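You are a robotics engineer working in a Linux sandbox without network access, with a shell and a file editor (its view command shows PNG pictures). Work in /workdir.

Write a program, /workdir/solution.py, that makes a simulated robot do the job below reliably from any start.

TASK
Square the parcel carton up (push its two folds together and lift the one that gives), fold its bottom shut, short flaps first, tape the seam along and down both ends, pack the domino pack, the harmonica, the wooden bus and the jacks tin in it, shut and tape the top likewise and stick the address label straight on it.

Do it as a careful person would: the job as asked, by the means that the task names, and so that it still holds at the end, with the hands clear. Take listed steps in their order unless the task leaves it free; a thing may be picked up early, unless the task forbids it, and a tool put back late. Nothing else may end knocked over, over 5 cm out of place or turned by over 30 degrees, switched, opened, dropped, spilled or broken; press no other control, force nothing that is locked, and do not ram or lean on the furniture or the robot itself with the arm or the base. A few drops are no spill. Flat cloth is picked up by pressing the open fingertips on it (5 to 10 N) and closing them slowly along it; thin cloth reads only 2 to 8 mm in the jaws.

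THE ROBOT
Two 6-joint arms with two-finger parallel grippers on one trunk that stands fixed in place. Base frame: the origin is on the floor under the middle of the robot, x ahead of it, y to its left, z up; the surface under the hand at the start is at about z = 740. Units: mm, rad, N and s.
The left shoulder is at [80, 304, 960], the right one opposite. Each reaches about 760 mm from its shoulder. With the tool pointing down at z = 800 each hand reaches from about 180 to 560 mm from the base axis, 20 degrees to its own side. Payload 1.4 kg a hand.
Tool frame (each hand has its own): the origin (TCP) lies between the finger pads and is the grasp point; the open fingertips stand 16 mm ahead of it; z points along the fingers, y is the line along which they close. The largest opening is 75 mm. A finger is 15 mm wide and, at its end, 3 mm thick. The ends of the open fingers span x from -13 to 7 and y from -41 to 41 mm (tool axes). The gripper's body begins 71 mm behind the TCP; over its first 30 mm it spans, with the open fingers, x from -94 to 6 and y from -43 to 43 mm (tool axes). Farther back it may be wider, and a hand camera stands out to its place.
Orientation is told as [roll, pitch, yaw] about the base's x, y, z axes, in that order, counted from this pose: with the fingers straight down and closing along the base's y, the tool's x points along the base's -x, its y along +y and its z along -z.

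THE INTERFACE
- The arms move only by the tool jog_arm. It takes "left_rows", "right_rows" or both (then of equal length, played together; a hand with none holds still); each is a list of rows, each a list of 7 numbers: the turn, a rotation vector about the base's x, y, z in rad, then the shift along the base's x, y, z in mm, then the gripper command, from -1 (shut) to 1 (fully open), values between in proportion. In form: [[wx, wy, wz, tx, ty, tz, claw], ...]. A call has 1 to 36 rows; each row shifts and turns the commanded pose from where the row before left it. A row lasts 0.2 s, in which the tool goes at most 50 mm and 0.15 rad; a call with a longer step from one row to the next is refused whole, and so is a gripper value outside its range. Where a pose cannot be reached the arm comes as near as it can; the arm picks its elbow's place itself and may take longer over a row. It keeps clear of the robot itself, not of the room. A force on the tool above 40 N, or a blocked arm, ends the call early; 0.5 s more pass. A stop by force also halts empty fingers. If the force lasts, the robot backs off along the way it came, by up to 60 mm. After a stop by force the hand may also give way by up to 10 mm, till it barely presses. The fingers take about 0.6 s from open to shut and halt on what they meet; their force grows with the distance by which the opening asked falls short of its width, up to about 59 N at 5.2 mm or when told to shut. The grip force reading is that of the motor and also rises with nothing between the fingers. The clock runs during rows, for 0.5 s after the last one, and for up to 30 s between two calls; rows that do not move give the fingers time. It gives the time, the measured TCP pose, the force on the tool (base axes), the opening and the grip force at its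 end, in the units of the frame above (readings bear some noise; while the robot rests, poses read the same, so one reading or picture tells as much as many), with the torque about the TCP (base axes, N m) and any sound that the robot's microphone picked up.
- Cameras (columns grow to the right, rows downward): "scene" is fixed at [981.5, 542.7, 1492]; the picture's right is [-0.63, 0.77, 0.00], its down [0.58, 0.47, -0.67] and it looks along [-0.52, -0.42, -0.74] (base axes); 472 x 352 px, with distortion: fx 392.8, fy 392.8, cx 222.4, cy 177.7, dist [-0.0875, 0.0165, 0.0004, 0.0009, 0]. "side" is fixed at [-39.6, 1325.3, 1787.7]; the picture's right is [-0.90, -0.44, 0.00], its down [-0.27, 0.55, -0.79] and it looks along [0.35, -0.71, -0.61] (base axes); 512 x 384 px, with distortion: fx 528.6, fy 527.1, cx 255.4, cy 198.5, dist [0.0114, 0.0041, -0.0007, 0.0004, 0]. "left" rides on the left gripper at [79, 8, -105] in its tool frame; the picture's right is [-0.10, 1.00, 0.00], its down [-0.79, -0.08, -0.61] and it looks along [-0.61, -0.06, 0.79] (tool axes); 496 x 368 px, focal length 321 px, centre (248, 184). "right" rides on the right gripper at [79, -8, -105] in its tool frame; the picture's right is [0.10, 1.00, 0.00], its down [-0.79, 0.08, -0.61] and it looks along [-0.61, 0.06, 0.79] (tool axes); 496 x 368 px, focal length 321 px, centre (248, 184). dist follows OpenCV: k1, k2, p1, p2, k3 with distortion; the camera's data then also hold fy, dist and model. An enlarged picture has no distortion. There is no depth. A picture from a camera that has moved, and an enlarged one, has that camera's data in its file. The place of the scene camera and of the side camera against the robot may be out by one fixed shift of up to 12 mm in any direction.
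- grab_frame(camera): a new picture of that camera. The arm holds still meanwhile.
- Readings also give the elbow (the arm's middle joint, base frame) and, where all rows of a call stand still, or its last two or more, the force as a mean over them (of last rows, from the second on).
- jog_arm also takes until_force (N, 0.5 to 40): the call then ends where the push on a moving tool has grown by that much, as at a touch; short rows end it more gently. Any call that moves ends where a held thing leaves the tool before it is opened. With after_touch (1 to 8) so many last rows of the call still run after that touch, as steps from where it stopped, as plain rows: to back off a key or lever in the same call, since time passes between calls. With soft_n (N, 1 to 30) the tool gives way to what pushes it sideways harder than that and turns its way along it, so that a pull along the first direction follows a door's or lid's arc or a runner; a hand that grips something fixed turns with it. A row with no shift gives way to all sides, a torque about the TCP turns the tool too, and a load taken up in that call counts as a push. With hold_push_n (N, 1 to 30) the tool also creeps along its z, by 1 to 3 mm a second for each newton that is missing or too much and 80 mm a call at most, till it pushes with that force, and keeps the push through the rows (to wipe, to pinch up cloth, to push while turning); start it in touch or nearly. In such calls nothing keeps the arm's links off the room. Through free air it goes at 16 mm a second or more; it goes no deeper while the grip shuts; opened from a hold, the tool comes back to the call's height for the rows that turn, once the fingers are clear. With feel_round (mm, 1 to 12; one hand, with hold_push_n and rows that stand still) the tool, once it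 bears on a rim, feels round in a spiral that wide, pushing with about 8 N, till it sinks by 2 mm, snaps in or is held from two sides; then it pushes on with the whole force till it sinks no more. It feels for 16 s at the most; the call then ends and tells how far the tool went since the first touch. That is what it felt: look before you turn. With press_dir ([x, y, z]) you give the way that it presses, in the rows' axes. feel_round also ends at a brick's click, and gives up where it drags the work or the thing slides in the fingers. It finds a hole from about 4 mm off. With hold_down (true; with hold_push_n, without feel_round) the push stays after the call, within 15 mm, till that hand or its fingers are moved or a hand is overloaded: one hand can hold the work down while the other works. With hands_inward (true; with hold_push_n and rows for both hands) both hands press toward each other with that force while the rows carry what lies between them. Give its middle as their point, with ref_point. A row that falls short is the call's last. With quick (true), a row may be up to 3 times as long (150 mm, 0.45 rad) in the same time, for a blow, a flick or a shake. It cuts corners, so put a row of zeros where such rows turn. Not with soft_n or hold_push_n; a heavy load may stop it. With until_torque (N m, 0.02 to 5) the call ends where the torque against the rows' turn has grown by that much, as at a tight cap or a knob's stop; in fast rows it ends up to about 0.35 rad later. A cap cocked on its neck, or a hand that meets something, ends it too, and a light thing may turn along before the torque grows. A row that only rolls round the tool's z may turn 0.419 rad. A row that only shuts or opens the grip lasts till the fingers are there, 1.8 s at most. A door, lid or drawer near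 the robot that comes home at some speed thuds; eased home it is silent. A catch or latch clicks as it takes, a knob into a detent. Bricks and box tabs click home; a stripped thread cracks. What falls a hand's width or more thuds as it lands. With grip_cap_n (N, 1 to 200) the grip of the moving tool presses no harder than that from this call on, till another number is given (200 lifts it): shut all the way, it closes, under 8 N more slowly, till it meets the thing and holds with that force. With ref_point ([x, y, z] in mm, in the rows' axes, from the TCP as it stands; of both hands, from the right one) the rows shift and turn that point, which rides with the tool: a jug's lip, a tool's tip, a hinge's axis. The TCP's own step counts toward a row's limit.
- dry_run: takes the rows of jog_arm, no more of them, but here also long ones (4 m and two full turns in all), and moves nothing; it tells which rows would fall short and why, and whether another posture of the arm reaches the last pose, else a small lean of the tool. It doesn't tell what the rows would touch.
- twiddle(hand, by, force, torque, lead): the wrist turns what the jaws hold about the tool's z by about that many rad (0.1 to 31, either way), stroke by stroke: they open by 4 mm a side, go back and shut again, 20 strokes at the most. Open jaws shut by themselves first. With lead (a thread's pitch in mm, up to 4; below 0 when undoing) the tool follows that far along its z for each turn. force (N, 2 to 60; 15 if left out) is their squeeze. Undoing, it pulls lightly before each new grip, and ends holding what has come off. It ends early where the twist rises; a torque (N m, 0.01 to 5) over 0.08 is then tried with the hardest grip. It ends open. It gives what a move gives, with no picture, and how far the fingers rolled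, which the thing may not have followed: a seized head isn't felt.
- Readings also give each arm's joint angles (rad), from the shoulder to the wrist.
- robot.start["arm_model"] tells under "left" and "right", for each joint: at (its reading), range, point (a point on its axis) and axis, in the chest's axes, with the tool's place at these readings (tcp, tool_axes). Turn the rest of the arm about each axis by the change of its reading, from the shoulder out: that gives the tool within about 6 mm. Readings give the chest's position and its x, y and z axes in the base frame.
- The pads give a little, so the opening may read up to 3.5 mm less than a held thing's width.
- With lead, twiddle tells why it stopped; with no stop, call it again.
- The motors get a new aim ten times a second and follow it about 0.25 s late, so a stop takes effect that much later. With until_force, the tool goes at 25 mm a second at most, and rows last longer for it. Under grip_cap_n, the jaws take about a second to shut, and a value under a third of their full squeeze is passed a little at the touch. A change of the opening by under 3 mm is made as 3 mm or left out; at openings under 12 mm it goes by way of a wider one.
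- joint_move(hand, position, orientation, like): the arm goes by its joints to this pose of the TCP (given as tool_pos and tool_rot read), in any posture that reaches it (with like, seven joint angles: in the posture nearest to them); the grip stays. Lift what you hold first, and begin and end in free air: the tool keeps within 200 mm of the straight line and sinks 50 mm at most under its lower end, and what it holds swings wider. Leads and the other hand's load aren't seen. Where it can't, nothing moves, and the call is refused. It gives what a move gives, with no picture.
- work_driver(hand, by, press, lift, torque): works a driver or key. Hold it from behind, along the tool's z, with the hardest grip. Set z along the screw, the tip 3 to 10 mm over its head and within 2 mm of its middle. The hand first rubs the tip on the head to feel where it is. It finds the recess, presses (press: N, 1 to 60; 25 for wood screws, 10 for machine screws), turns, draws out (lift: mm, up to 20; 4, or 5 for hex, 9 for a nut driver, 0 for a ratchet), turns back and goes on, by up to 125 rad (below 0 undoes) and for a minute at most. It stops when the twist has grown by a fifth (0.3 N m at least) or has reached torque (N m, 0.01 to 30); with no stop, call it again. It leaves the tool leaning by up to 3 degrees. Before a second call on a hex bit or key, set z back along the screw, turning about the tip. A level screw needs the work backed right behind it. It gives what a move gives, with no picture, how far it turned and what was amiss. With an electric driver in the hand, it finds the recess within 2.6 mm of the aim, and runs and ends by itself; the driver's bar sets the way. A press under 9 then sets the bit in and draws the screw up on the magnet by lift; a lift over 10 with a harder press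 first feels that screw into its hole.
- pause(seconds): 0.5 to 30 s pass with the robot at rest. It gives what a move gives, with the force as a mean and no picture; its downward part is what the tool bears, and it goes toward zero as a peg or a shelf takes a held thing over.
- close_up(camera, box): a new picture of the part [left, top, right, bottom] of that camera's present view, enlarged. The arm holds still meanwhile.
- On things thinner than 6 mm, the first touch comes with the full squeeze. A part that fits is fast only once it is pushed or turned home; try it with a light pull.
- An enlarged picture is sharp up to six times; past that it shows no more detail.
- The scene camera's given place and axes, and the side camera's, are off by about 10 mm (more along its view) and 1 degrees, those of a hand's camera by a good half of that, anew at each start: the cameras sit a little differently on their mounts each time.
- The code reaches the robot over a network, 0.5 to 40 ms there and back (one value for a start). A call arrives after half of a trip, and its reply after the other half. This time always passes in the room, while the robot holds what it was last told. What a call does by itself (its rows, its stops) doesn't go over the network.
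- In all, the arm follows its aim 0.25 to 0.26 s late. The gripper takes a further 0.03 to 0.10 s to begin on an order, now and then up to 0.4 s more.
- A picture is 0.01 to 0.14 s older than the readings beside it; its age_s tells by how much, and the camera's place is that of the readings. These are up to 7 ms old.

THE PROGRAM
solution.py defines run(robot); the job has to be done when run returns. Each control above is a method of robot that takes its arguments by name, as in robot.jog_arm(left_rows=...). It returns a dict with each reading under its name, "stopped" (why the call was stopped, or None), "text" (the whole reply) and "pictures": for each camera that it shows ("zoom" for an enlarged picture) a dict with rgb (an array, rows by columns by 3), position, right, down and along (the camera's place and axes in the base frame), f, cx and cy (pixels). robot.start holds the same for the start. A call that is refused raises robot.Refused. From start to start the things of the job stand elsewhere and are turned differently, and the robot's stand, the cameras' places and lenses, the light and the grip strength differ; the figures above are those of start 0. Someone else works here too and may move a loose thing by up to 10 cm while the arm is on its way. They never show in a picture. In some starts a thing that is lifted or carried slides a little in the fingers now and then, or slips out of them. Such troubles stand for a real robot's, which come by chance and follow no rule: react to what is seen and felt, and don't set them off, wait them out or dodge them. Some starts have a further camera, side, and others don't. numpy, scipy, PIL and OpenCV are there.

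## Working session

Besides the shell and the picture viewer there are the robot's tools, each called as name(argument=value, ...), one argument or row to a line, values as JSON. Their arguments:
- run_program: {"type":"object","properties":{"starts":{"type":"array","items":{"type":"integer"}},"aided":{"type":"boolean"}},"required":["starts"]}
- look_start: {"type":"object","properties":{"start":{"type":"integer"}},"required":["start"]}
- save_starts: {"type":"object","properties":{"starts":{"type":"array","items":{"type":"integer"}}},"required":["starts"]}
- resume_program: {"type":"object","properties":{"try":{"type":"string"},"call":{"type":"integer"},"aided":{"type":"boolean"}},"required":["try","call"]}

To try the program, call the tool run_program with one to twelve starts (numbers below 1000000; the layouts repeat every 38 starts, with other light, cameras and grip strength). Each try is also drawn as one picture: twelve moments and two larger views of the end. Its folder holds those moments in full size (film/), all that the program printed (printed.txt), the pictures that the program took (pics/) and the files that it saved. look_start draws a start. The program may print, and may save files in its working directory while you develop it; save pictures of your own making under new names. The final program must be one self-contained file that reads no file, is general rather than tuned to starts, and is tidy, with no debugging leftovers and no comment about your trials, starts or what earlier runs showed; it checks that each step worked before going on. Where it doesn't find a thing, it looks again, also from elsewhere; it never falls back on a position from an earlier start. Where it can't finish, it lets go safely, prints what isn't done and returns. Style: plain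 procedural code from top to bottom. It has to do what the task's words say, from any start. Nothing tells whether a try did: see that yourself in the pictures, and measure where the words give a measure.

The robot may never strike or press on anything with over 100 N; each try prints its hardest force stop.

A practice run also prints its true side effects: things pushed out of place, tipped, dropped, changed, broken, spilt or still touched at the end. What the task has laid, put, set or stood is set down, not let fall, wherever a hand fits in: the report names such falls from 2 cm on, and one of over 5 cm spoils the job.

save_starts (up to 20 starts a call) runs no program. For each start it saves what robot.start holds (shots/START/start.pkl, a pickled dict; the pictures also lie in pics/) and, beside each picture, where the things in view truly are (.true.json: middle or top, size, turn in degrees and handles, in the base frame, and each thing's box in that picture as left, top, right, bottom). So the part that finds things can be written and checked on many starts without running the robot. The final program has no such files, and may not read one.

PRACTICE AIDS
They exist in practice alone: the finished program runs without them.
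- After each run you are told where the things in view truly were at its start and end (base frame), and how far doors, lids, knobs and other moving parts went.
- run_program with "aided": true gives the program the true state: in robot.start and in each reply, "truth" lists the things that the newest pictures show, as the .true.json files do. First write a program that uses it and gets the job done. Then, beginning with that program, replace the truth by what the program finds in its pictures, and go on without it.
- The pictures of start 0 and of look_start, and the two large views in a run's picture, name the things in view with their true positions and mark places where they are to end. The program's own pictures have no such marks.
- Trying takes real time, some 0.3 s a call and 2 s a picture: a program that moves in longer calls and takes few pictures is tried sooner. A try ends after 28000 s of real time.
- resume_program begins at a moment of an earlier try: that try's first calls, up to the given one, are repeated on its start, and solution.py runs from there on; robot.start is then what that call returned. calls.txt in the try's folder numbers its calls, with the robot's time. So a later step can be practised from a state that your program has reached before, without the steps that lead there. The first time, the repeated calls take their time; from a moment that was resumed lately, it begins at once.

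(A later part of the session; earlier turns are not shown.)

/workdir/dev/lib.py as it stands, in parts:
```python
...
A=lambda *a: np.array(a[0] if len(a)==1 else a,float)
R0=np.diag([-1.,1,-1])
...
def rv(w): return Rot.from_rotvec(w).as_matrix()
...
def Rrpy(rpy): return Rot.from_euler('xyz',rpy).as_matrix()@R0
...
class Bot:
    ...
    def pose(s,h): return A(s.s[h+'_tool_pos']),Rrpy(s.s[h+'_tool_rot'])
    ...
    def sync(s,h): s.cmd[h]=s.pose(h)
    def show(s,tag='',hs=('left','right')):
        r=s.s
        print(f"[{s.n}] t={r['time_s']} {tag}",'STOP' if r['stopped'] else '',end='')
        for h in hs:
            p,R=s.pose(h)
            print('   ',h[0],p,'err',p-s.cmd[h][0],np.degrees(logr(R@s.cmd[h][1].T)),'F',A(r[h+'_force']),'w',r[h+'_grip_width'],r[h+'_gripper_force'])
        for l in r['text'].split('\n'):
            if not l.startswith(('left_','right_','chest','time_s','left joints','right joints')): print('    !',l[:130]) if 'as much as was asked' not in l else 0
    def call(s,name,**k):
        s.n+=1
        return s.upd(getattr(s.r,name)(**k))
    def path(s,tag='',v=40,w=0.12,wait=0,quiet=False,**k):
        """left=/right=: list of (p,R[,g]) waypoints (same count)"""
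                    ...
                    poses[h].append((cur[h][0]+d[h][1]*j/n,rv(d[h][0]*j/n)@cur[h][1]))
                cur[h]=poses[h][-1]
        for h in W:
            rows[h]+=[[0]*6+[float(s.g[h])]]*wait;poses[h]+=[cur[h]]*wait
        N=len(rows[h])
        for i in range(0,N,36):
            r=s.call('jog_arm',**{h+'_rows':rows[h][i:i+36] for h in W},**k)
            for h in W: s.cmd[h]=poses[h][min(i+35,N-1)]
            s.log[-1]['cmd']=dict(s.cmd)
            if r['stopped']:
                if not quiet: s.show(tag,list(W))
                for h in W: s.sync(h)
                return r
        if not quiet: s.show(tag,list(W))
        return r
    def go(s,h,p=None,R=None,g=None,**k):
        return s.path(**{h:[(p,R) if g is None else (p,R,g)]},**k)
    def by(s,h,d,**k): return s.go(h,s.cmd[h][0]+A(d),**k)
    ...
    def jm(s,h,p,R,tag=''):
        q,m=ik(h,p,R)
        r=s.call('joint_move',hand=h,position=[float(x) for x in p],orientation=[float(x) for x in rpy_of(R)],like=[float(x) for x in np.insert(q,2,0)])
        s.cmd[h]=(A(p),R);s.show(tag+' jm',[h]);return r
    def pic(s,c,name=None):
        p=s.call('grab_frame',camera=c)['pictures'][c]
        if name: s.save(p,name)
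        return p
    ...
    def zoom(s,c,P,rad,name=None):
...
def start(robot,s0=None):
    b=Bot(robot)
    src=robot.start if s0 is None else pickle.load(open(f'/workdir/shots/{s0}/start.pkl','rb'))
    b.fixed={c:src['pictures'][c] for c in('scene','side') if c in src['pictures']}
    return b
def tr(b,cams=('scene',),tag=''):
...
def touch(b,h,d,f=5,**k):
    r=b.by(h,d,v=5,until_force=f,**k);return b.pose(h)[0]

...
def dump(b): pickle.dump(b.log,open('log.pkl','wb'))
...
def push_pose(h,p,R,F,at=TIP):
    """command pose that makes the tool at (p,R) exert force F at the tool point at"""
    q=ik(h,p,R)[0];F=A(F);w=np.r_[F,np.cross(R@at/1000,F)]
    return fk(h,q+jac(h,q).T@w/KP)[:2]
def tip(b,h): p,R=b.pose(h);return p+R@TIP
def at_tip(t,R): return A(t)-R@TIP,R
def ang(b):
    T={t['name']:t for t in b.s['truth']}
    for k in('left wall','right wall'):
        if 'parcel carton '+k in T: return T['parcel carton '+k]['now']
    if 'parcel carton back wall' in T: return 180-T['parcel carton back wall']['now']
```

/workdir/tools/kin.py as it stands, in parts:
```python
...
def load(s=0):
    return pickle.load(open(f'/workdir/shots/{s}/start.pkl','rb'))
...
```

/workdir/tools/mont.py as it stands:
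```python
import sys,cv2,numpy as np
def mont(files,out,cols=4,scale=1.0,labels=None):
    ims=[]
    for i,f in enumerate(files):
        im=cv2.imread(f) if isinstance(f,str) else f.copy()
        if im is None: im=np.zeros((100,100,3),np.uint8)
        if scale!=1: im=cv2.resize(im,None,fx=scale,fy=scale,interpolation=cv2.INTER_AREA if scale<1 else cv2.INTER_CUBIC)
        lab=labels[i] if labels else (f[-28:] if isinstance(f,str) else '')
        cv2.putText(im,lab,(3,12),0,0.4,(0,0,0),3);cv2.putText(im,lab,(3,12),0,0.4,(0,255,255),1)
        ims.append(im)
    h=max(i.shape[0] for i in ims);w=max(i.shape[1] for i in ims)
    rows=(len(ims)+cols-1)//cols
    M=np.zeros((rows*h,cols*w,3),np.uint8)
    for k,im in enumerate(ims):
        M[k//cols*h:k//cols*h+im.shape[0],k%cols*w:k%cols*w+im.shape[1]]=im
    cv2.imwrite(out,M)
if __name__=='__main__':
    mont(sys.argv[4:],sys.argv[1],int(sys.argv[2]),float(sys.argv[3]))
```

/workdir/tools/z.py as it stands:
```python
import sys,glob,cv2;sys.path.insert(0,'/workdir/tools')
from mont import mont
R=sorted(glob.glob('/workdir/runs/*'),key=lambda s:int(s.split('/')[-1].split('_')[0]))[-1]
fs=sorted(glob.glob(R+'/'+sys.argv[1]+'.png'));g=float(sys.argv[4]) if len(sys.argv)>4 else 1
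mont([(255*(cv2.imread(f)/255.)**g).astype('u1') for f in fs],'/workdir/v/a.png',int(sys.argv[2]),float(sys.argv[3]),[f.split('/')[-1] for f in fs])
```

run_program(
  starts=[30],
  aided=true,
)

```text
start 30: the program ran to its end; ended at 27 s after 22 calls; force stops 0; side effects: parcel front bottom is still touched; picture: runs/019_start30/film.png
truly, at the start (base frame, mm): parcel carton middle [455.0, 105.0, 751.0], turned -90.0 degrees; domino pack middle [321.0, 433.0, 763.0], turned -67.0 degrees; parcel carton inside top [415.0, 105.0, 827.0], turned -90.0 degrees; harmonica middle [335.0, 315.0, 759.0], turned -93.0 degrees; wooden bus middle [419.0, -409.0, 764.0], turned 57.0 degrees; jacks tin middle [406.0, 328.0, 763.0], turned -79.0 degrees; address label middle [523.0, 340.0, 824.0], turned -90.0 degrees; parcel carton back bottom flap middle [371.0, -45.0, 760.0], turned to 0.0 degrees (shut 90.0, open 0.0); parcel carton right bottom flap middle [375.0, -80.0, 753.0], turned to -0.0 degrees (shut 90.0, open 0.0); parcel carton front bottom flap middle [371.0, 105.0, 751.0], turned to 0.0 degrees (shut 90.0, open 0.0); parcel carton back wall middle [455.0, -45.0, 760.0], turned to 178.0 degrees (shut 90.0, open 0.0); parcel carton left bottom flap middle [375.0, 140.0, 757.0], turned to 0.0 degrees (shut 90.0, open 0.0); parcel carton right wall middle [455.0, -80.0, 753.0], turned to 2.0 degrees (shut 90.0, open 0.0); packing board middle [455.0, 30.0, 744.0], turned -90.0 degrees; parcel carton left wall middle [455.0, 140.0, 757.0], turned to 2.0 degrees (shut 90.0, open 0.0); parcel carton back top flap middle [539.0, -45.0, 760.0], turned to 0.0 degrees (shut 90.0, open 0.0)
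truly, at the end (base frame, mm): parcel carton middle [465.0, 106.0, 751.0], turned -93.0 degrees; domino pack middle [321.0, 433.0, 763.0], turned -68.0 degrees; parcel carton inside top [426.0, 107.0, 828.0], turned -93.0 degrees; harmonica middle [335.0, 315.0, 759.0], turned -93.0 degrees; wooden bus middle [419.0, -409.0, 764.0], turned 57.0 degrees; jacks tin middle [406.0, 328.0, 763.0], turned -79.0 degrees; address label middle [523.0, 340.0, 824.0], turned -90.0 degrees; parcel carton front bottom flap middle [381.0, 110.0, 751.0], turned to -0.1 degrees (shut 90.0, open 0.0); parcel carton left bottom flap middle [387.0, 145.0, 760.0], turned to 0.1 degrees (shut 90.0, open 0.0); packing board middle [455.0, 30.0, 744.0], turned -90.0 degrees; parcel carton back bottom flap middle [374.0, -40.0, 765.0], turned to 0.7 degrees (shut 90.0, open 0.0); parcel carton left wall middle [467.0, 141.0, 760.0], turned to 4.3 degrees (shut 90.0, open 0.0); parcel carton right bottom flap middle [376.0, -75.0, 756.0], turned to -0.2 degrees (shut 90.0, open 0.0); parcel carton right wall middle [456.0, -79.0, 756.0], turned to 4.3 degrees (shut 90.0, open 0.0); parcel carton back wall middle [458.0, -44.0, 766.0], turned to 175.7 degrees (shut 90.0, open 0.0); parcel carton front top flap middle [549.0, 102.0, 751.0], turned to 0.1 degrees (shut 90.0, open 0.0)
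truly, parts that move: parcel carton back bottom flap turns from 90 (shut) to 0 (open) degrees: 0 at the start, 0 to 0.7 on the way, 0.7 at the end; parcel carton right bottom flap turns from 90 (shut) to 0 (open) degrees: -0 at the start, -0.2 to 1.7 on the way, -0.2 at the end; parcel carton front bottom flap turns from 90 (shut) to 0 (open) degrees: 0 at the start, -0.3 to 0 on the way, -0.1 at the end; parcel carton back wall turns from 90 (shut) to 0 (open) degrees: 178 at the start, 147.6 to 178 on the way, 175.7 at the end; parcel carton left bottom flap turns from 90 (shut) to 0 (open) degrees: 0 at the start, 0 to 0.1 on the way, 0.1 at the end; parcel carton right wall turns from 90 (shut) to 0 (open) degrees: 2 at the start, 2 to 32.4 on the way, 4.3 at the end; parcel carton left wall turns from 90 (shut) to 0 (open) degrees: 2 at the start, 2 to 32.4 on the way, 4.3 at the end; parcel carton back top flap turns from 90 (shut) to 0 (open) degrees: 0 at the start, 0 to 0 on the way, 0 at the end
{'domino pack': 487, 'harmonica': 366, 'wooden bus': 117, 'jacks tin': 400, 'address label': 419, 'packing board': -4, 'roll': 7, 'handle': 33, 'roller': 111}
tips [321.1  91.5 748.1] [ 369.9 -162.2  745.8]
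[7] t=12.3      r [ 361.5 -125.4  780.6] err [-1.4 -4.3 -2. ] [-1.4  0.7 -0.4] F [-1.3 -3.4  1. ] w 75.1 0.1
10 ang 11.7 F [ 0.7 -0.7 -2.5] [ 366.8 -144.4  771.3] None
20 ang 20.6 F [ 0.1 -1.7 -2.7] [ 365.9 -138.8  795.4] None
30 ang 30.0 F [-0.4 -1.9 -3. ] [ 363.7 -128.   816.4] None
  TRUTH  C[464.0, 105.0, 751.0] yaw-93.0 tilt0; Kbf=-0; Kw=150; fbf=-0; lbf=0; lw=30; rbf=2; rtf=-0; rw=30
40 ang 32.4 F [ 0.2 -4.3 -4.9] [ 359.8 -124.8  830. ] None
50 ang 4.3 F [ 0.3  0.4 -2. ] [365.  -91.4 858.4] None
60 ang 4.3 F [-1.2 -0.7  0. ] [364.8 -71.2 874.4] None
  TRUTH  C[465.0, 106.0, 751.0] yaw-93.0 tilt0; Kbf=1; Kw=176; fbf=-0; ftf=0; lbf=0; lw=4; rbf=-0; rw=4
4.3
  TRUTH  C[465.0, 106.0, 751.0] yaw-93.0 tilt0; Kbf=1; Kw=176; fbf=-0; ftf=0; lbf=0; lw=4; rbf=-0; rw=4
```

```bash
cd /workdir; python3 tools/z.py '[zs]*' 3 0.7
```

```text
(no output)
```

View /workdir/v/a.png

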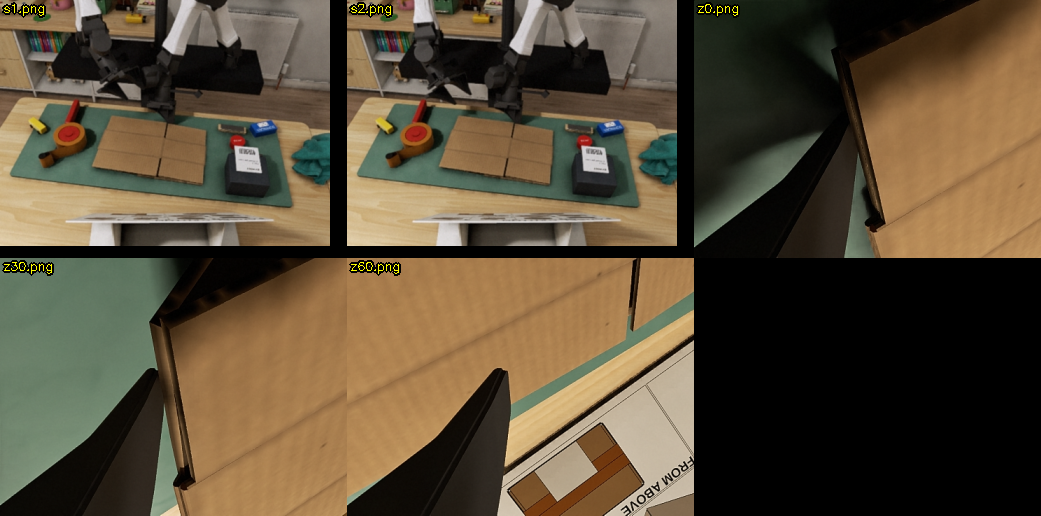

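```bash
cd /workdir; grep -n . runs/019_start30/calls.txt | sed -n 7,11p; cat > solution.py <<'E'
import sys;sys.path.insert(0,'/workdir/dev')
from lib import *
def run(robot):
    b=start(robot,30)
    L=pickle.load(open('/workdir/runs/019_start30/log.pkl','rb'));b.cmd=dict(L[10]['cmd']);b.g={'left':-1,'right':1}
    RL=rv(Y*-0.4)@rv(Z*-np.pi/2)@R0;RL2=rv(Y*-0.8)@rv(Z*-np.pi/2)@R0
    RR=rv(X*0.7)@Rrpy([0,-0.45,0]);FT=A(0,-37.5,16)
    af=lambda t,R:(A(t)-R@FT,R)
    ft=lambda:b.pose('right')[0]+b.pose('right')[1]@FT
    t=tip(b,'left');print(t,ang(b));tr(b,())
    b.go('left',*at_tip(t+[0,0,1.5],RL),quiet=True);print(tip(b,'left'),ang(b))
    b.path(left=[at_tip(t+[10,0,2],RL),at_tip(t+[18,0,2],RL2)],v=5,w=.05);print(tip(b,'left'));tr(b,())
    t=tip(b,'left');b.go('left',*push_pose('left',*at_tip(t-[0,0,2],RL2),[3,0,-12]))
    b.zoom('left',tip(b,'left'),30,'z1')
    t0=A(368,-147,748);r0=147
    for th in(30,40,50,60,70):
        a=np.radians(th);r=r0
        F=A(0,np.cos(a),-np.sin(a))*1.5+A(0,np.sin(a),np.cos(a))*1
        b.go('right',*push_pose('right',*af(t0+[0,r0-r*np.cos(a),r*np.sin(a)],RR),F,FT),v=10,quiet=True)
        print(th,'ang',ang(b),'F',A(b.s['right_force']),ft(),b.s['stopped'])
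    tr(b)
    b.pic('scene','s1')
    b.by('right',[0,-70,-30],v=10,wait=2,quiet=True);print(ang(b))
    b.call('pause',seconds=5);tr(b,())
    b.pic('scene','s2')
    dump(b)
E
```

```text
7:7 12.3 s jog_arm
8:8 12.3 s close_up
9:9 13.5 s jog_arm
10:10 14.6 s jog_arm
11:11 15.7 s jog_arm
```

resume_program(
  try="019_start30",
  call=10,
  aided=true,
)

```text
start 30: the program ran to its end; ended at 32 s after 14 calls; force stops 0; side effects: parcel front bottom is still touched; picture: runs/020_start30/film.png
truly, at the start (base frame, mm): parcel carton middle [455.0, 105.0, 751.0], turned -90.0 degrees; domino pack middle [321.0, 433.0, 763.0], turned -67.0 degrees; parcel carton inside top [415.0, 105.0, 827.0], turned -90.0 degrees; harmonica middle [335.0, 315.0, 759.0], turned -93.0 degrees; wooden bus middle [419.0, -409.0, 764.0], turned 57.0 degrees; jacks tin middle [406.0, 328.0, 763.0], turned -79.0 degrees; address label middle [523.0, 340.0, 824.0], turned -90.0 degrees; parcel carton back bottom flap middle [371.0, -45.0, 760.0], turned to 0.0 degrees (shut 90.0, open 0.0); parcel carton right bottom flap middle [375.0, -80.0, 753.0], turned to -0.0 degrees (shut 90.0, open 0.0); parcel carton front bottom flap middle [371.0, 105.0, 751.0], turned to 0.0 degrees (shut 90.0, open 0.0); parcel carton back wall middle [455.0, -45.0, 760.0], turned to 178.0 degrees (shut 90.0, open 0.0); parcel carton left bottom flap middle [375.0, 140.0, 757.0], turned to 0.0 degrees (shut 90.0, open 0.0); parcel carton right wall middle [455.0, -80.0, 753.0], turned to 2.0 degrees (shut 90.0, open 0.0); packing board middle [455.0, 30.0, 744.0], turned -90.0 degrees; parcel carton left wall middle [455.0, 140.0, 757.0], turned to 2.0 degrees (shut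 90.0, open 0.0); parcel carton back top flap middle [539.0, -45.0, 760.0], turned to 0.0 degrees (shut 90.0, open 0.0)
truly, at the end (base frame, mm): parcel carton middle [478.0, 110.0, 751.0], turned -93.0 degrees; domino pack middle [321.0, 433.0, 763.0], turned -68.0 degrees; parcel carton inside top [438.0, 112.0, 827.0], turned -93.0 degrees; harmonica middle [335.0, 315.0, 759.0], turned -93.0 degrees; wooden bus middle [419.0, -409.0, 764.0], turned 57.0 degrees; jacks tin middle [406.0, 328.0, 763.0], turned -79.0 degrees; address label middle [523.0, 340.0, 824.0], turned -90.0 degrees; parcel carton front bottom flap middle [394.0, 114.0, 751.0], turned to -0.0 degrees (shut 90.0, open 0.0); parcel carton left bottom flap middle [400.0, 149.0, 758.0], turned to 0.0 degrees (shut 90.0, open 0.0); packing board middle [455.0, 30.0, 744.0], turned -90.0 degrees; parcel carton back bottom flap middle [386.0, -35.0, 761.0], turned to -0.8 degrees (shut 90.0, open 0.0); parcel carton left wall middle [480.0, 145.0, 758.0], turned to 2.3 degrees (shut 90.0, open 0.0); parcel carton right bottom flap middle [388.0, -71.0, 754.0], turned to 1.1 degrees (shut 90.0, open 0.0); parcel carton back wall middle [469.0, -40.0, 761.0], turned to 177.7 degrees (shut 90.0, open 0.0); parcel carton right wall middle [468.0, -75.0, 754.0], turned to 2.3 degrees (shut 90.0, open 0.0); parcel carton front top flap middle [561.0, 105.0, 751.0], turned to 0.1 degrees (shut 90.0, open 0.0)
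truly, parts that move: parcel carton back bottom flap turns from 90 (shut) to 0 (open) degrees: 0 at the start, -0.8 to 0 on the way, -0.8 at the end; parcel carton right bottom flap turns from 90 (shut) to 0 (open) degrees: -0 at the start, -0 to 1.2 on the way, 1.1 at the end; parcel carton front bottom flap turns from 90 (shut) to 0 (open) degrees: 0 at the start, -0.2 to 0 on the way, -0 at the end; parcel carton back wall turns from 90 (shut) to 0 (open) degrees: 178 at the start, 159.4 to 178 on the way, 177.7 at the end; parcel carton left bottom flap turns from 90 (shut) to 0 (open) degrees: 0 at the start, 0 to 0.1 on the way, 0 at the end; parcel carton right wall turns from 90 (shut) to 0 (open) degrees: 2 at the start, 2 to 20.6 on the way, 2.3 at the end; parcel carton left wall turns from 90 (shut) to 0 (open) degrees: 2 at the start, 2 to 20.6 on the way, 2.3 at the end; parcel carton back top flap turns from 90 (shut) to 0 (open) degrees: 0 at the start, 0 to 0 on the way, 0 at the end
[338.8  92.  748.2] 20.6
  TRUTH  C[464.0, 105.0, 751.0] yaw-93.0 tilt0; Kbf=-0; Kw=159; fbf=-0; lbf=0; lw=21; rbf=1; rw=21
[341.7  92.8 751.8] 19.4
[2] t=18.0      l [344.5  92.2 761.9] err [-0.8  0.2  0.5] [-0.1  0.1 -0. ] F [-0.8  0.5  1.1] w 0.0 40.2
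[356.   92.2 750.7]
  TRUTH  C[477.0, 110.0, 751.0] yaw-93.0 tilt0; Kbf=-1; Kw=178; fbf=-0; lbf=0; lw=2; rbf=1; rw=2
[3] t=18.7      l [343.7  93.  758.5] err [14.9 -1.3 18.4] [ 0.7 -6.3  1.3] F [-2.2  0.8 15.3] w 0.0 39.8
30 ang 2.3 F [ 0.2 -0.5 -1.9] [ 366.4 -124.3  824. ] None
40 ang 2.3 F [-0.2 -0.7 -2. ] [ 365.2 -110.1  844. ] None
50 ang 2.3 F [ 0.2 -0.7 -0.9] [364.8 -91.9 861.6] None
60 ang 2.3 F [ 0.2 -0.4 -0.6] [364.1 -71.2 874.8] None
70 ang 2.3 F [-2.2 -1.1 -0.2] [364.3 -49.4 886.3] None
  TRUTH  C[478.0, 110.0, 751.0] yaw-93.0 tilt0; Kbf=-1; Kw=178; fbf=-0; ftf=0; lbf=0; lw=2; rbf=1; rw=2
2.3
  TRUTH  C[478.0, 110.0, 751.0] yaw-93.0 tilt0; Kbf=-1; Kw=178; fbf=-0; ftf=0; lbf=0; lw=2; rbf=1; rw=2
```

```bash
cd /workdir; python3 tools/z.py '[zs]*' 3 0.8
```

```text
(no output)
```

View /workdir/v/a.png

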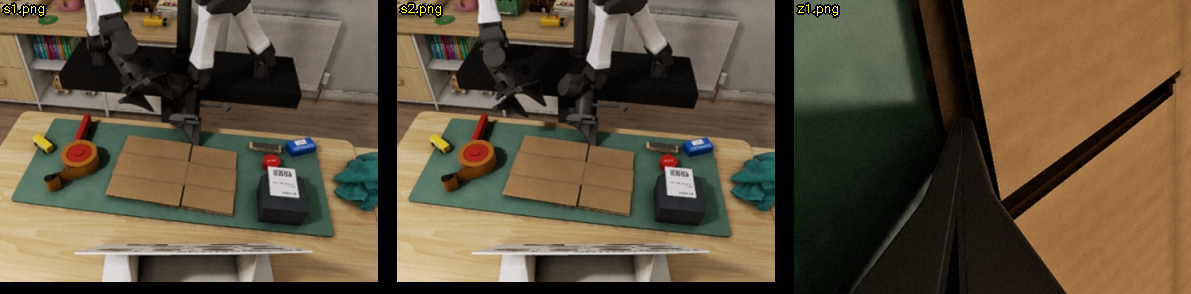

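```bash
cd /workdir; cat > solution.py <<'E'
import sys;sys.path.insert(0,'/workdir/dev')
from lib import *
def run(robot):
    b=start(robot)
    c=A(b.truth['parcel carton']['centre']);x=c[0];yA=c[1]+110;yB=c[1]-110;yC=yB-150;xe=x-45.5-76
    RL=rv(Y*-0.65)@rv(Z*-np.pi/2)@R0
    RR=rv(X*0.7)@Rrpy([0,-0.45,0]);FT=A(0,-37.5,16)
    af=lambda t,R:(A(t)-R@FT,R)
    ft=lambda:b.pose('right')[0]+b.pose('right')[1]@FT
    tl=A(xe-12,yA-120,749);t2=A(xe+35,yC-8,749)
    b.path(left=[at_tip(tl+130*Z,RL)+(-1,),at_tip(tl+20*Z,RL)],right=[af(t2+150*Z,RR)+(1,),af(t2+20*Z,RR)],quiet=True)
    pl=touch(b,'left',[0,0,-40],quiet=True);pr=touch(b,'right',[0,0,-40],quiet=True)
    print('tips',tip(b,'left'),ft())
    b.path(left=[(pl+[0,0,6],RL),(pl+[20,0,6],RL)],v=8,quiet=True)
    b.by('left',[0,0,-5],v=3,quiet=True);pl=b.pose('left')[0]
    b.go('left',*push_pose('left',pl,RL,[3,0,-15]),quiet=True)
    b.go('right',pr+[0,22,1.5],RR,v=5)
    t0=ft();r0=147
    for th in(10,20,30,40,50,60,70,80):
        a=np.radians(th);r=r0-min(th,40)*.3
        F=A(0,np.cos(a),-np.sin(a))*1.5+A(0,np.sin(a),np.cos(a))*1
        R=rv(X*0.3*min(1,th/20))@RR
        b.go('right',*push_pose('right',*af(t0+[0,r0-r*np.cos(a),r*np.sin(a)],R),F,FT),v=10,quiet=True)
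        print(th,'ang',ang(b),'F',A(b.s['right_force']),ft(),b.s['stopped'])
        if th in(30,60): b.zoom('right',ft(),30,f'z{th}')
    tr(b)
    b.pic('scene','s1')
    b.by('right',[0,-90,-30],v=10,wait=2,quiet=True);print(ang(b))
    b.call('pause',seconds=5);tr(b,())
    b.pic('scene','s2')
    dump(b)
E
```

```text
(no output)
```

run_program(
  starts=[30],
  aided=true,
)

```text
start 30: the program ran to its end; ended at 30 s after 22 calls; force stops 0; side effects: parcel back bottom is still touched; parcel front bottom is still touched; picture: runs/021_start30/film.png
truly, at the start (base frame, mm): parcel carton middle [455.0, 105.0, 751.0], turned -90.0 degrees; domino pack middle [321.0, 433.0, 763.0], turned -67.0 degrees; parcel carton inside top [415.0, 105.0, 827.0], turned -90.0 degrees; harmonica middle [335.0, 315.0, 759.0], turned -93.0 degrees; wooden bus middle [419.0, -409.0, 764.0], turned 57.0 degrees; jacks tin middle [406.0, 328.0, 763.0], turned -79.0 degrees; address label middle [523.0, 340.0, 824.0], turned -90.0 degrees; parcel carton back bottom flap middle [371.0, -45.0, 760.0], turned to 0.0 degrees (shut 90.0, open 0.0); parcel carton right bottom flap middle [375.0, -80.0, 753.0], turned to -0.0 degrees (shut 90.0, open 0.0); parcel carton front bottom flap middle [371.0, 105.0, 751.0], turned to 0.0 degrees (shut 90.0, open 0.0); parcel carton back wall middle [455.0, -45.0, 760.0], turned to 178.0 degrees (shut 90.0, open 0.0); parcel carton left bottom flap middle [375.0, 140.0, 757.0], turned to 0.0 degrees (shut 90.0, open 0.0); parcel carton right wall middle [455.0, -80.0, 753.0], turned to 2.0 degrees (shut 90.0, open 0.0); packing board middle [455.0, 30.0, 744.0], turned -90.0 degrees; parcel carton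 left wall middle [455.0, 140.0, 757.0], turned to 2.0 degrees (shut 90.0, open 0.0); parcel carton back top flap middle [539.0, -45.0, 760.0], turned to 0.0 degrees (shut 90.0, open 0.0)
truly, at the end (base frame, mm): parcel carton middle [466.0, 106.0, 751.0], turned -93.0 degrees; domino pack middle [321.0, 433.0, 763.0], turned -68.0 degrees; parcel carton inside top [426.0, 108.0, 828.0], turned -93.0 degrees; harmonica middle [335.0, 315.0, 759.0], turned -93.0 degrees; wooden bus middle [419.0, -409.0, 764.0], turned 57.0 degrees; jacks tin middle [406.0, 328.0, 763.0], turned -79.0 degrees; address label middle [523.0, 340.0, 824.0], turned -90.0 degrees; parcel carton front bottom flap middle [382.0, 110.0, 751.0], turned to -0.4 degrees (shut 90.0, open 0.0); parcel carton left bottom flap middle [389.0, 163.0, 803.0], turned to 0.0 degrees (shut 90.0, open 0.0); parcel carton right bottom flap middle [377.0, -58.0, 800.0], turned to 1.3 degrees (shut 90.0, open 0.0); parcel carton back bottom flap middle [376.0, -5.0, 851.0], turned to -0.2 degrees (shut 90.0, open 0.0); packing board middle [455.0, 30.0, 744.0], turned -90.0 degrees; parcel carton right wall middle [457.0, -63.0, 799.0], turned to 39.8 degrees (shut 90.0, open 0.0); parcel carton back wall middle [460.0, -9.0, 851.0], turned to 140.2 degrees (shut 90.0, open 0.0); parcel carton left wall middle [469.0, 159.0, 802.0], turned to 39.8 degrees (shut 90.0, open 0.0); parcel carton right top flap middle [536.0, -67.0, 799.0], turned to -0.0 degrees (shut 90.0, open 0.0)
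truly, parts that move: parcel carton back bottom flap turns from 90 (shut) to 0 (open) degrees: 0 at the start, -0.2 to 0 on the way, -0.2 at the end; parcel carton right bottom flap turns from 90 (shut) to 0 (open) degrees: -0 at the start, -0 to 5.1 on the way, 1.3 at the end; parcel carton front bottom flap turns from 90 (shut) to 0 (open) degrees: 0 at the start, -0.8 to 0.7 on the way, -0.4 at the end; parcel carton back wall turns from 90 (shut) to 0 (open) degrees: 178 at the start, 101.7 to 178 on the way, 140.2 at the end; parcel carton left bottom flap turns from 90 (shut) to 0 (open) degrees: 0 at the start, 0 to 0 on the way, 0 at the end; parcel carton right wall turns from 90 (shut) to 0 (open) degrees: 2 at the start, 2 to 78.3 on the way, 39.8 at the end; parcel carton left wall turns from 90 (shut) to 0 (open) degrees: 2 at the start, 2 to 78.3 on the way, 39.8 at the end; parcel carton back top flap turns from 90 (shut) to 0 (open) degrees: 0 at the start, 0 to 0 on the way, 0 at the end
tips [322.6  96.5 747.8] [ 368.1 -162.6  746.3]
[7] t=12.3      r [ 360.8 -126.   780.5] err [-0.5 -4.8 -2.5] [-1.2  0.8 -0.3] F [-2.2 -3.7  2.8] w 75.1 0.1
10 ang 11.3 F [-0.9 -0.5  0. ] [ 366.9 -143.2  769.8] None
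20 ang 19.9 F [ 1.7 -1.2 -3.2] [ 365.9 -134.3  790.9] None
30 ang 29.9 F [ 0.9 -2.5 -2.8] [ 366.7 -121.3  811.8] None
40 ang 39.7 F [ 1.5 -1.1 -3.6] [ 366.5 -104.8  830.3] None
50 ang 48.3 F [ 1.7 -1.6 -3.8] [366.2 -89.7 844.8] None
60 ang 58.4 F [ 0.  -1.6 -2. ] [367.4 -70.6 858.1] None
70 ang 68.0 F [ 1.  -2.2 -2. ] [366.5 -50.4 867.5] None
80 ang 78.3 F [-1.5 -2.7  0.3] [366.1 -27.8 873.4] None
  TRUTH  C[465.0, 105.0, 751.0] yaw-93.0 tilt1; Kbf=-0; Kw=102; fbf=1; lbf=0; lw=78; rbf=5; rtf=-0; rw=78
40.0
  TRUTH  C[466.0, 106.0, 751.0] yaw-93.0 tilt0; Kbf=-0; Kw=140; fbf=-0; lbf=0; lw=40; rbf=1; rtf=-0; rw=40
```

```bash
cd /workdir; python3 tools/z.py '[zs]*' 4 0.65
```

```text
(no output)
```

View /workdir/v/a.png

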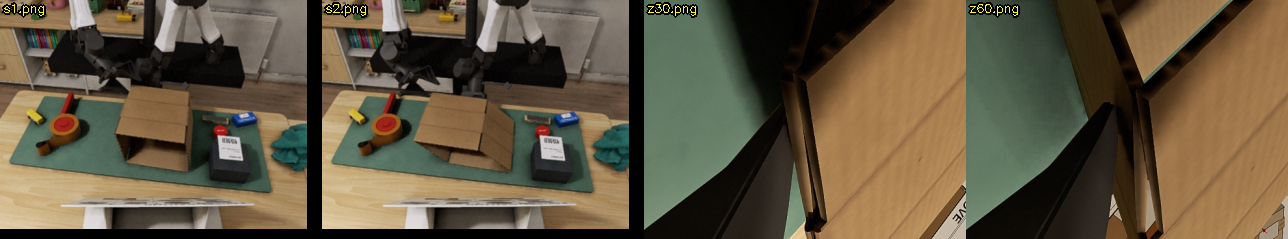

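```bash
cd /workdir
cat >> dev/lib.py <<'E'
def resume(robot,run,call,s0):
    b=start(robot,s0);L=pickle.load(open(f'/workdir/runs/{run}/log.pkl','rb'))
    off=int(open(f'/workdir/runs/{run}/off.txt').read()) if __import__('os').path.exists(f'/workdir/runs/{run}/off.txt') else 0
    for e in L[:call-off+1][::-1]:
        if 'cmd' in e: b.cmd=dict(e['cmd']);b.g=dict(e.get('g',b.g));break
    open('off.txt','w').write(str(call));b.n=call;b.log[0]['cmd']=dict(b.cmd);b.log[0]['g']=dict(b.g)
    return b
E
python3 - <<'E'
s=open('/workdir/dev/lib.py').read()
s=s.replace("""            s.log[-1]['cmd']=dict(s.cmd)
            if r['stopped']:
                if not quiet: s.show(tag,list(W))
                for h in W: s.sync(h)
                return r""","""            s.log[-1]['cmd']=dict(s.cmd);s.log[-1]['g']=dict(s.g)
            if r['stopped']:
                if not quiet or 'until_force' not in k: s.show(tag,list(W))
                for h in W: s.sync(h)
                s.log[-1]['cmd']=dict(s.cmd)
                return r""").replace("s.cmd[h]=(A(p),R);s.show(tag+' jm',[h]);return r","s.cmd[h]=(A(p),R);s.log[-1]['cmd']=dict(s.cmd);s.log[-1]['g']=dict(s.g);s.show(tag+' jm',[h]);return r")
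open('/workdir/dev/lib.py','w').write(s)
E
sed -n 15,20p runs/021_start30/calls.txt
cat > solution.py <<'E'
import sys;sys.path.insert(0,'/workdir/dev')
from lib import *
def run(robot):
    b=resume(robot,'021_start30',17,30);b.g={'left':-1,'right':1}
    FT=A(0,-37.5,16)
    af=lambda t,R:(A(t)-R@FT,R)
    ft=lambda:b.pose('right')[0]+b.pose('right')[1]@FT
    t0=A(367,-148,748);r0=147
    for th in(90,100,110,120,130):
        a=np.radians(th);r=130
        F=A(0,np.sin(a),np.cos(a))*1.5
        R=rv(X*1.0)@Rrpy([0,-0.45+0.6*min(1,(th-80)/20),0])
        b.go('right',*push_pose('right',*af(t0+[0,r0-r*np.cos(a),r*np.sin(a)],R),F,FT),v=10,quiet=True)
        print(th,'ang',ang(b),'F',A(b.s['right_force']),ft(),b.s['stopped'])
        if th>=110:
            c=b.cmd['right'];b.by('right',[0,-100,20],v=20,wait=2,quiet=True);print('rest',ang(b));b.go('right',*c,v=15,quiet=True)
    tr(b)
    b.pic('scene','s1')
    b.by('right',[0,-130,30],v=10,wait=2,quiet=True);print(ang(b))
    b.call('pause',seconds=10);tr(b,())
    b.pic('scene','s2')
    dump(b)
E
```

```text
15 19.1 s close_up
16 20.2 s jog_arm
17 21.3 s jog_arm
18 21.3 s grab_frame
19 21.3 s grab_frame
20 24.2 s jog_arm
```

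resume_program(
  try="021_start30",
  call=17,
  aided=true,
)

```text
start 30: the program ran to its end; ended at 53 s after 16 calls; force stops 0; side effects: parcel front bottom is still touched; picture: runs/022_start30/film.png
truly, at the start (base frame, mm): parcel carton middle [455.0, 105.0, 751.0], turned -90.0 degrees; domino pack middle [321.0, 433.0, 763.0], turned -67.0 degrees; parcel carton inside top [415.0, 105.0, 827.0], turned -90.0 degrees; harmonica middle [335.0, 315.0, 759.0], turned -93.0 degrees; wooden bus middle [419.0, -409.0, 764.0], turned 57.0 degrees; jacks tin middle [406.0, 328.0, 763.0], turned -79.0 degrees; address label middle [523.0, 340.0, 824.0], turned -90.0 degrees; parcel carton back bottom flap middle [371.0, -45.0, 760.0], turned to 0.0 degrees (shut 90.0, open 0.0); parcel carton right bottom flap middle [375.0, -80.0, 753.0], turned to -0.0 degrees (shut 90.0, open 0.0); parcel carton front bottom flap middle [371.0, 105.0, 751.0], turned to 0.0 degrees (shut 90.0, open 0.0); parcel carton back wall middle [455.0, -45.0, 760.0], turned to 178.0 degrees (shut 90.0, open 0.0); parcel carton left bottom flap middle [375.0, 140.0, 757.0], turned to 0.0 degrees (shut 90.0, open 0.0); parcel carton right wall middle [455.0, -80.0, 753.0], turned to 2.0 degrees (shut 90.0, open 0.0); packing board middle [455.0, 30.0, 744.0], turned -90.0 degrees; parcel carton left wall middle [455.0, 140.0, 757.0], turned to 2.0 degrees (shut 90.0, open 0.0); parcel carton back top flap middle [539.0, -45.0, 760.0], turned to 0.0 degrees (shut 90.0, open 0.0)
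truly, at the end (base frame, mm): parcel carton middle [466.0, 106.0, 751.0], turned -93.0 degrees; domino pack middle [321.0, 433.0, 763.0], turned -68.0 degrees; parcel carton inside top [427.0, 108.0, 827.0], turned -93.0 degrees; harmonica middle [335.0, 315.0, 759.0], turned -93.0 degrees; wooden bus middle [419.0, -409.0, 764.0], turned 57.0 degrees; jacks tin middle [406.0, 328.0, 763.0], turned -79.0 degrees; address label middle [523.0, 340.0, 824.0], turned -90.0 degrees; parcel carton front bottom flap middle [382.0, 110.0, 751.0], turned to -0.0 degrees (shut 90.0, open 0.0); parcel carton right bottom flap middle [379.0, -21.0, 825.0], turned to 1.5 degrees (shut 90.0, open 0.0); parcel carton back bottom flap middle [380.0, 70.0, 899.0], turned to -0.0 degrees (shut 90.0, open 0.0); parcel carton right wall middle [459.0, -26.0, 824.0], turned to 74.4 degrees (shut 90.0, open 0.0); parcel carton left bottom flap middle [391.0, 202.0, 825.0], turned to 0.0 degrees (shut 90.0, open 0.0); packing board middle [455.0, 30.0, 744.0], turned -90.0 degrees; parcel carton back wall middle [464.0, 66.0, 899.0], turned to 105.6 degrees (shut 90.0, open 0.0); parcel carton left wall middle [471.0, 197.0, 825.0], turned to 74.4 degrees (shut 90.0, open 0.0); parcel carton right top flap middle [539.0, -30.0, 824.0], turned to -0.0 degrees (shut 90.0, open 0.0)
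truly, parts that move: parcel carton back bottom flap turns from 90 (shut) to 0 (open) degrees: 0 at the start, 0 to 0 on the way, -0 at the end; parcel carton right bottom flap turns from 90 (shut) to 0 (open) degrees: -0 at the start, -0 to 5.1 on the way, 1.5 at the end; parcel carton front bottom flap turns from 90 (shut) to 0 (open) degrees: 0 at the start, -0.8 to 0.7 on the way, -0 at the end; parcel carton back wall turns from 90 (shut) to 0 (open) degrees: 178 at the start, 49.3 to 178 on the way, 105.6 at the end; parcel carton left bottom flap turns from 90 (shut) to 0 (open) degrees: 0 at the start, 0 to 0 on the way, 0 at the end; parcel carton right wall turns from 90 (shut) to 0 (open) degrees: 2 at the start, 2 to 130.7 on the way, 74.4 at the end; parcel carton left wall turns from 90 (shut) to 0 (open) degrees: 2 at the start, 2 to 110.6 on the way, 74.4 at the end; parcel carton back top flap turns from 90 (shut) to 0 (open) degrees: 0 at the start, 0 to 0 on the way, 0 at the end
90 ang 88.9 F [-2.9 -1.9  0.9] [366.1  -2.  876.6] None
100 ang 99.2 F [-3.5 -1.9  0.5] [365.5  19.8 875.7] None
110 ang 109.0 F [-2.4 -1.7  1. ] [364.3  41.4 871.3] None
rest 68.0
120 ang 120.8 F [ 0.  -1.7  0.8] [365.2  62.4 859.2] None
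rest 75.2
130 ang 130.7 F [-2.6 -5.6  1.3] [365.6  79.2 844.9] None
rest 82.8
  TRUTH  C[466.0, 106.0, 751.0] yaw-93.0 tilt0; Kbf=-0; Kw=49; fbf=-0; ftf=0; lbf=0; rbf=3; rtf=-0; rw=131
74.4
  TRUTH  C[466.0, 106.0, 751.0] yaw-93.0 tilt0; Kbf=-0; Kw=106; fbf=-0; ftf=0; lbf=0; lw=74; rbf=2; rtf=-0; rw=74
```

```bash
cd /workdir; python3 tools/z.py '[zs]*' 4 1
```

```text
(no output)
```

View /workdir/v/a.png

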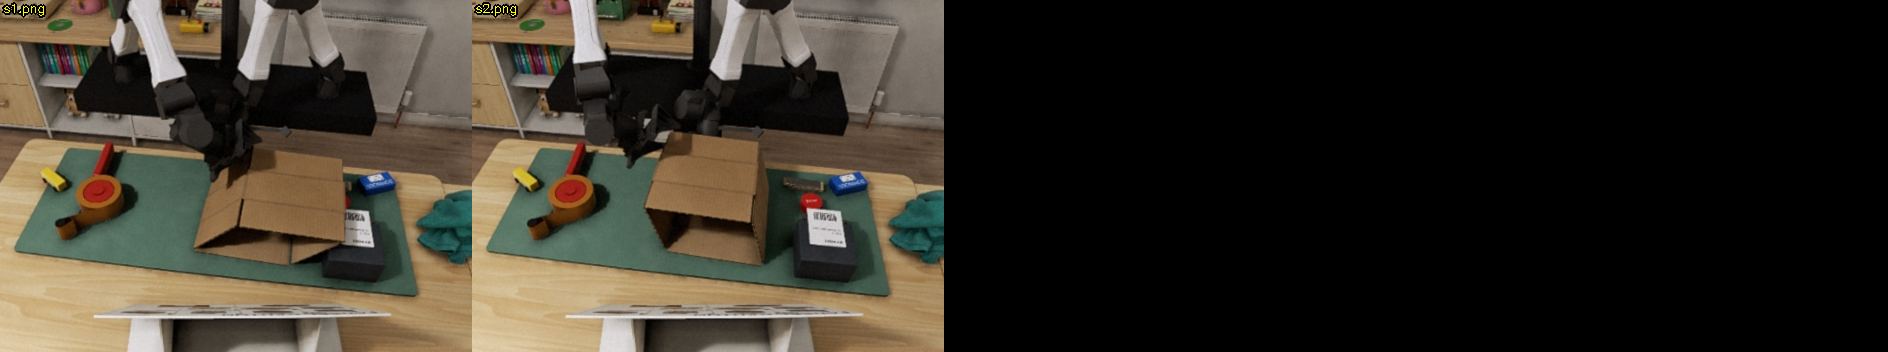

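```bash
cd /workdir
echo 17 > runs/022_start30/off.txt; cut -c1-40 runs/022_start30/calls.txt | sed -n 26,33p
cat > solution.py <<'E'
import sys;sys.path.insert(0,'/workdir/dev')
from lib import *
def fl(b,*n):
    T={t['name']:t for t in b.s['truth']}
    return [T.get('parcel carton '+k,{}).get('now') for k in n]
def run(robot):
    b=resume(robot,'022_start30',28,30)
    b.pic('side')
    b.by('right',[0,-60,30],v=5,quiet=True);b.by('right',[0,-80,10],v=5,quiet=True);print(ang(b))
    RL=b.pose('left')[1];t=tip(b,'left')
    b.path(left=[at_tip(t+[-10,0,15],RL),at_tip(t+[-40,60,200],RL),([440,160,960],Rrpy([0,-.3,0]),1),([465,160,935],Rrpy([0,-.3,0]))],right=[(None,None),([300,-120,900],Rrpy([0,-.5,0]),-1),(None,None),(None,None)],quiet=True)
    p=touch(b,'left',[0,0,-30],4,quiet=True);print(tip(b,'left'),ang(b))
    b.go('left',*push_pose('left',p-[0,0,2],Rrpy([0,-.3,0]),[0,0,-8]),quiet=True)
    b.by('left',[0,15,0],v=5,quiet=True);tr(b)
    T=b.truth['parcel carton right bottom flap'];print(T)
    H=A(T['pivot']);H[2]=825
    R=Rrpy([0,-.9,0.5])
    P=lambda a,r=55:H+rv(Z*np.radians(-3-a))@A(-r,-7,0)
    b.path(right=[at_tip(P(-25)+[-30,0,30],R),at_tip(P(-20),R)],quiet=True)
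    for a in(0,20,40,60,80,90,-1,100,120,140,-1):
        if a<0:
            c=b.cmd['right'];b.by('right',[-70,0,0],v=8,quiet=True);print('rest',fl(b,'right bottom flap','right wall'));b.go('right',*c,v=10,quiet=True);continue
        R=Rrpy([0,-.9-.3*min(1,a/90),0.5-0.7*min(1,a/90)])
        b.go('right',*at_tip(P(a),R),v=10,quiet=True)
        print(a,fl(b,'right bottom flap','right wall','front bottom flap','back bottom flap'),'F',A(b.s['right_force']),'e',tip(b,'right')-P(a))
    b.pic('side','s1');b.pic('right','s2')
    dump(b)
E
```

```text
26 34.9 s jog_arm
27 37.0 s jog_arm
28 39.0 s jog_arm
29 39.0 s grab_frame
30 39.0 s grab_frame
31 42.7 s jog_arm
32 53.2 s pause
33 53.2 s grab_frame
```

resume_program(
  try="022_start30",
  call=28,
  aided=true,
)

```text
start 30: the program ran to its end; ended at 75 s after 24 calls; force stops 0; side effects: parcel back is still touched; parcel back bottom is still touched; parcel right bottom is still touched; picture: runs/023_start30/film.png
truly, at the start (base frame, mm): parcel carton middle [455.0, 105.0, 751.0], turned -90.0 degrees; domino pack middle [321.0, 433.0, 763.0], turned -67.0 degrees; parcel carton inside top [415.0, 105.0, 827.0], turned -90.0 degrees; harmonica middle [335.0, 315.0, 759.0], turned -93.0 degrees; wooden bus middle [419.0, -409.0, 764.0], turned 57.0 degrees; jacks tin middle [406.0, 328.0, 763.0], turned -79.0 degrees; address label middle [523.0, 340.0, 824.0], turned -90.0 degrees; parcel carton back bottom flap middle [371.0, -45.0, 760.0], turned to 0.0 degrees (shut 90.0, open 0.0); parcel carton right bottom flap middle [375.0, -80.0, 753.0], turned to -0.0 degrees (shut 90.0, open 0.0); parcel carton front bottom flap middle [371.0, 105.0, 751.0], turned to 0.0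 degrees (shut 90.0, open 0.0); parcel carton back wall middle [455.0, -45.0, 760.0], turned to 178.0 degrees (shut 90.0, open 0.0); parcel carton left bottom flap middle [375.0, 140.0, 757.0], turned to 0.0 degrees (shut 90.0, open 0.0); parcel carton right wall middle [455.0, -80.0, 753.0], turned to 2.0 degrees (shut 90.0, open 0.0); packing board middle [455.0, 30.0, 744.0], turned -90.0 degrees; parcel carton left wall middle [455.0, 140.0, 757.0], turned to 2.0 degrees (shut 90.0, open 0.0); parcel carton back top flap middle [539.0, -45.0, 760.0], turned to 0.0 degrees (shut 90.0, open 0.0)
truly, at the end (base frame, mm): parcel carton middle [524.0, 100.0, 751.0], turned -80.0 degrees; domino pack middle [321.0, 433.0, 763.0], turned -68.0 degrees; parcel carton inside top [485.0, 94.0, 828.0], turned -80.0 degrees; harmonica middle [335.0, 315.0, 759.0], turned -93.0 degrees; wooden bus middle [419.0, -409.0, 764.0], turned 57.0 degrees; jacks tin middle [406.0, 328.0, 763.0], turned -79.0 degrees; address label middle [523.0, 340.0, 824.0], turned -90.0 degrees; parcel carton right bottom flap middle [462.0, 2.0, 825.0], turned to 16.5 degrees (shut 90.0, open 0.0); parcel carton back wall middle [520.0, 131.0, 902.0], turned to 78.3 degrees (shut 90.0, open 0.0); parcel carton back bottom flap middle [437.0, 116.0, 901.0], turned to 1.7 degrees (shut 90.0, open 0.0); packing board middle [455.0, 30.0, 744.0], turned -90.0 degrees; parcel carton left wall middle [503.0, 226.0, 826.0], turned to 101.7 degrees (shut 90.0, open 0.0); parcel carton right wall middle [541.0, 5.0, 827.0], turned to 101.7 degrees (shut 90.0, open 0.0); parcel carton front bottom flap middle [441.0, 86.0, 751.0], turned to -1.1 degrees (shut 90.0, open 0.0); parcel carton left bottom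 flap middle [424.0, 212.0, 827.0], turned to 0.0 degrees (shut 90.0, open 0.0); parcel carton back top flap middle [603.0, 145.0, 901.0], turned to 0.0 degrees (shut 90.0, open 0.0)
truly, parts that move: parcel carton back bottom flap turns from 90 (shut) to 0 (open) degrees: 0 at the start, 0 to 7.5 on the way, 1.7 at the end; parcel carton right bottom flap turns from 90 (shut) to 0 (open) degrees: -0 at the start, -0 to 16.5 on the way, 16.5 at the end; parcel carton front bottom flap turns from 90 (shut) to 0 (open) degrees: 0 at the start, -1.1 to 1.5 on the way, -1.1 at the end; parcel carton back wall turns from 90 (shut) to 0 (open) degrees: 178 at the start, 49.3 to 178 on the way, 78.3 at the end; parcel carton left bottom flap turns from 90 (shut) to 0 (open) degrees: 0 at the start, 0 to 0 on the way, 0 at the end; parcel carton right wall turns from 90 (shut) to 0 (open) degrees: 2 at the start, 2 to 130.7 on the way, 101.7 at the end; parcel carton left wall turns from 90 (shut) to 0 (open) degrees: 2 at the start, 2 to 110.6 on the way, 101.7 at the end; parcel carton back top flap turns from 90 (shut) to 0 (open) degrees: 0 at the start, 0 to 0 on the way, 0 at the end
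75.2
[468.9 157.9 903.1] 72.5
  TRUTH  C[464.0, 106.0, 751.0] yaw-93.0 tilt0; Kbf=-0; Ktf=0; Kw=108; fbf=0; ftf=0; lbf=0; ltf=0; lw=72; rbf=1
{'name': 'parcel carton right bottom flap', 'centre': [377.0, -23.0, 824.0], 'handles': [[348.0, -13.0, 801.0]], 'moves': 'turns', 'axis': [0.02, 0.3, -0.95], 'pivot': [415.0, -26.0, 823.0], 'now': 1.4, 'shut_open': [90.0, 0.0]}
0 [1.2, 73.6, None, 4.5] F [-4.9 -9.3  3.1] e [  2.6 -13.6  -5.6]
20 [1.2, 78.7, None, 6.8] F [ -5.8 -12.6   4.8] e [  4.5 -21.4  -4.1]
40 [2.1, 86.0, None, 7.1] F [-14.1 -13.    9.6] e [  2.9 -25.   -0.8]
60 [2.7, 92.3, None, 7.2] F [-13.6 -15.2   8.5] e [  2.  -29.8   2.2]
80 [3.2, 98.3, None, 7.5] F [-12.5 -15.1   5.9] e [ -1.2 -33.9   4. ]
90 [3.4, 103.4, 0.0, 7.3] F [ -9.1 -14.1   3.7] e [ -3.5 -30.6   3. ]
rest [2.8, 95.1]
100 [3.1, 101.5, 0.1, 3.9] F [-12.  -10.7   4.5] e [ -7.7 -33.4   0.3]
120 [3.1, 101.4, 0.1, 3.8] F [-8.3 -8.7  4.4] e [ -6.7 -31.7  -0.3]
140 [3.0, 99.9, 0.5, 3.7] F [-6.  -3.7  3.2] e [ -5.4 -25.2  -1.1]
rest [7.4, 96.9]
```

```bash
cd /workdir; python3 tools/z.py 's[0-9]' 2 1
```

```text
(no output)
```

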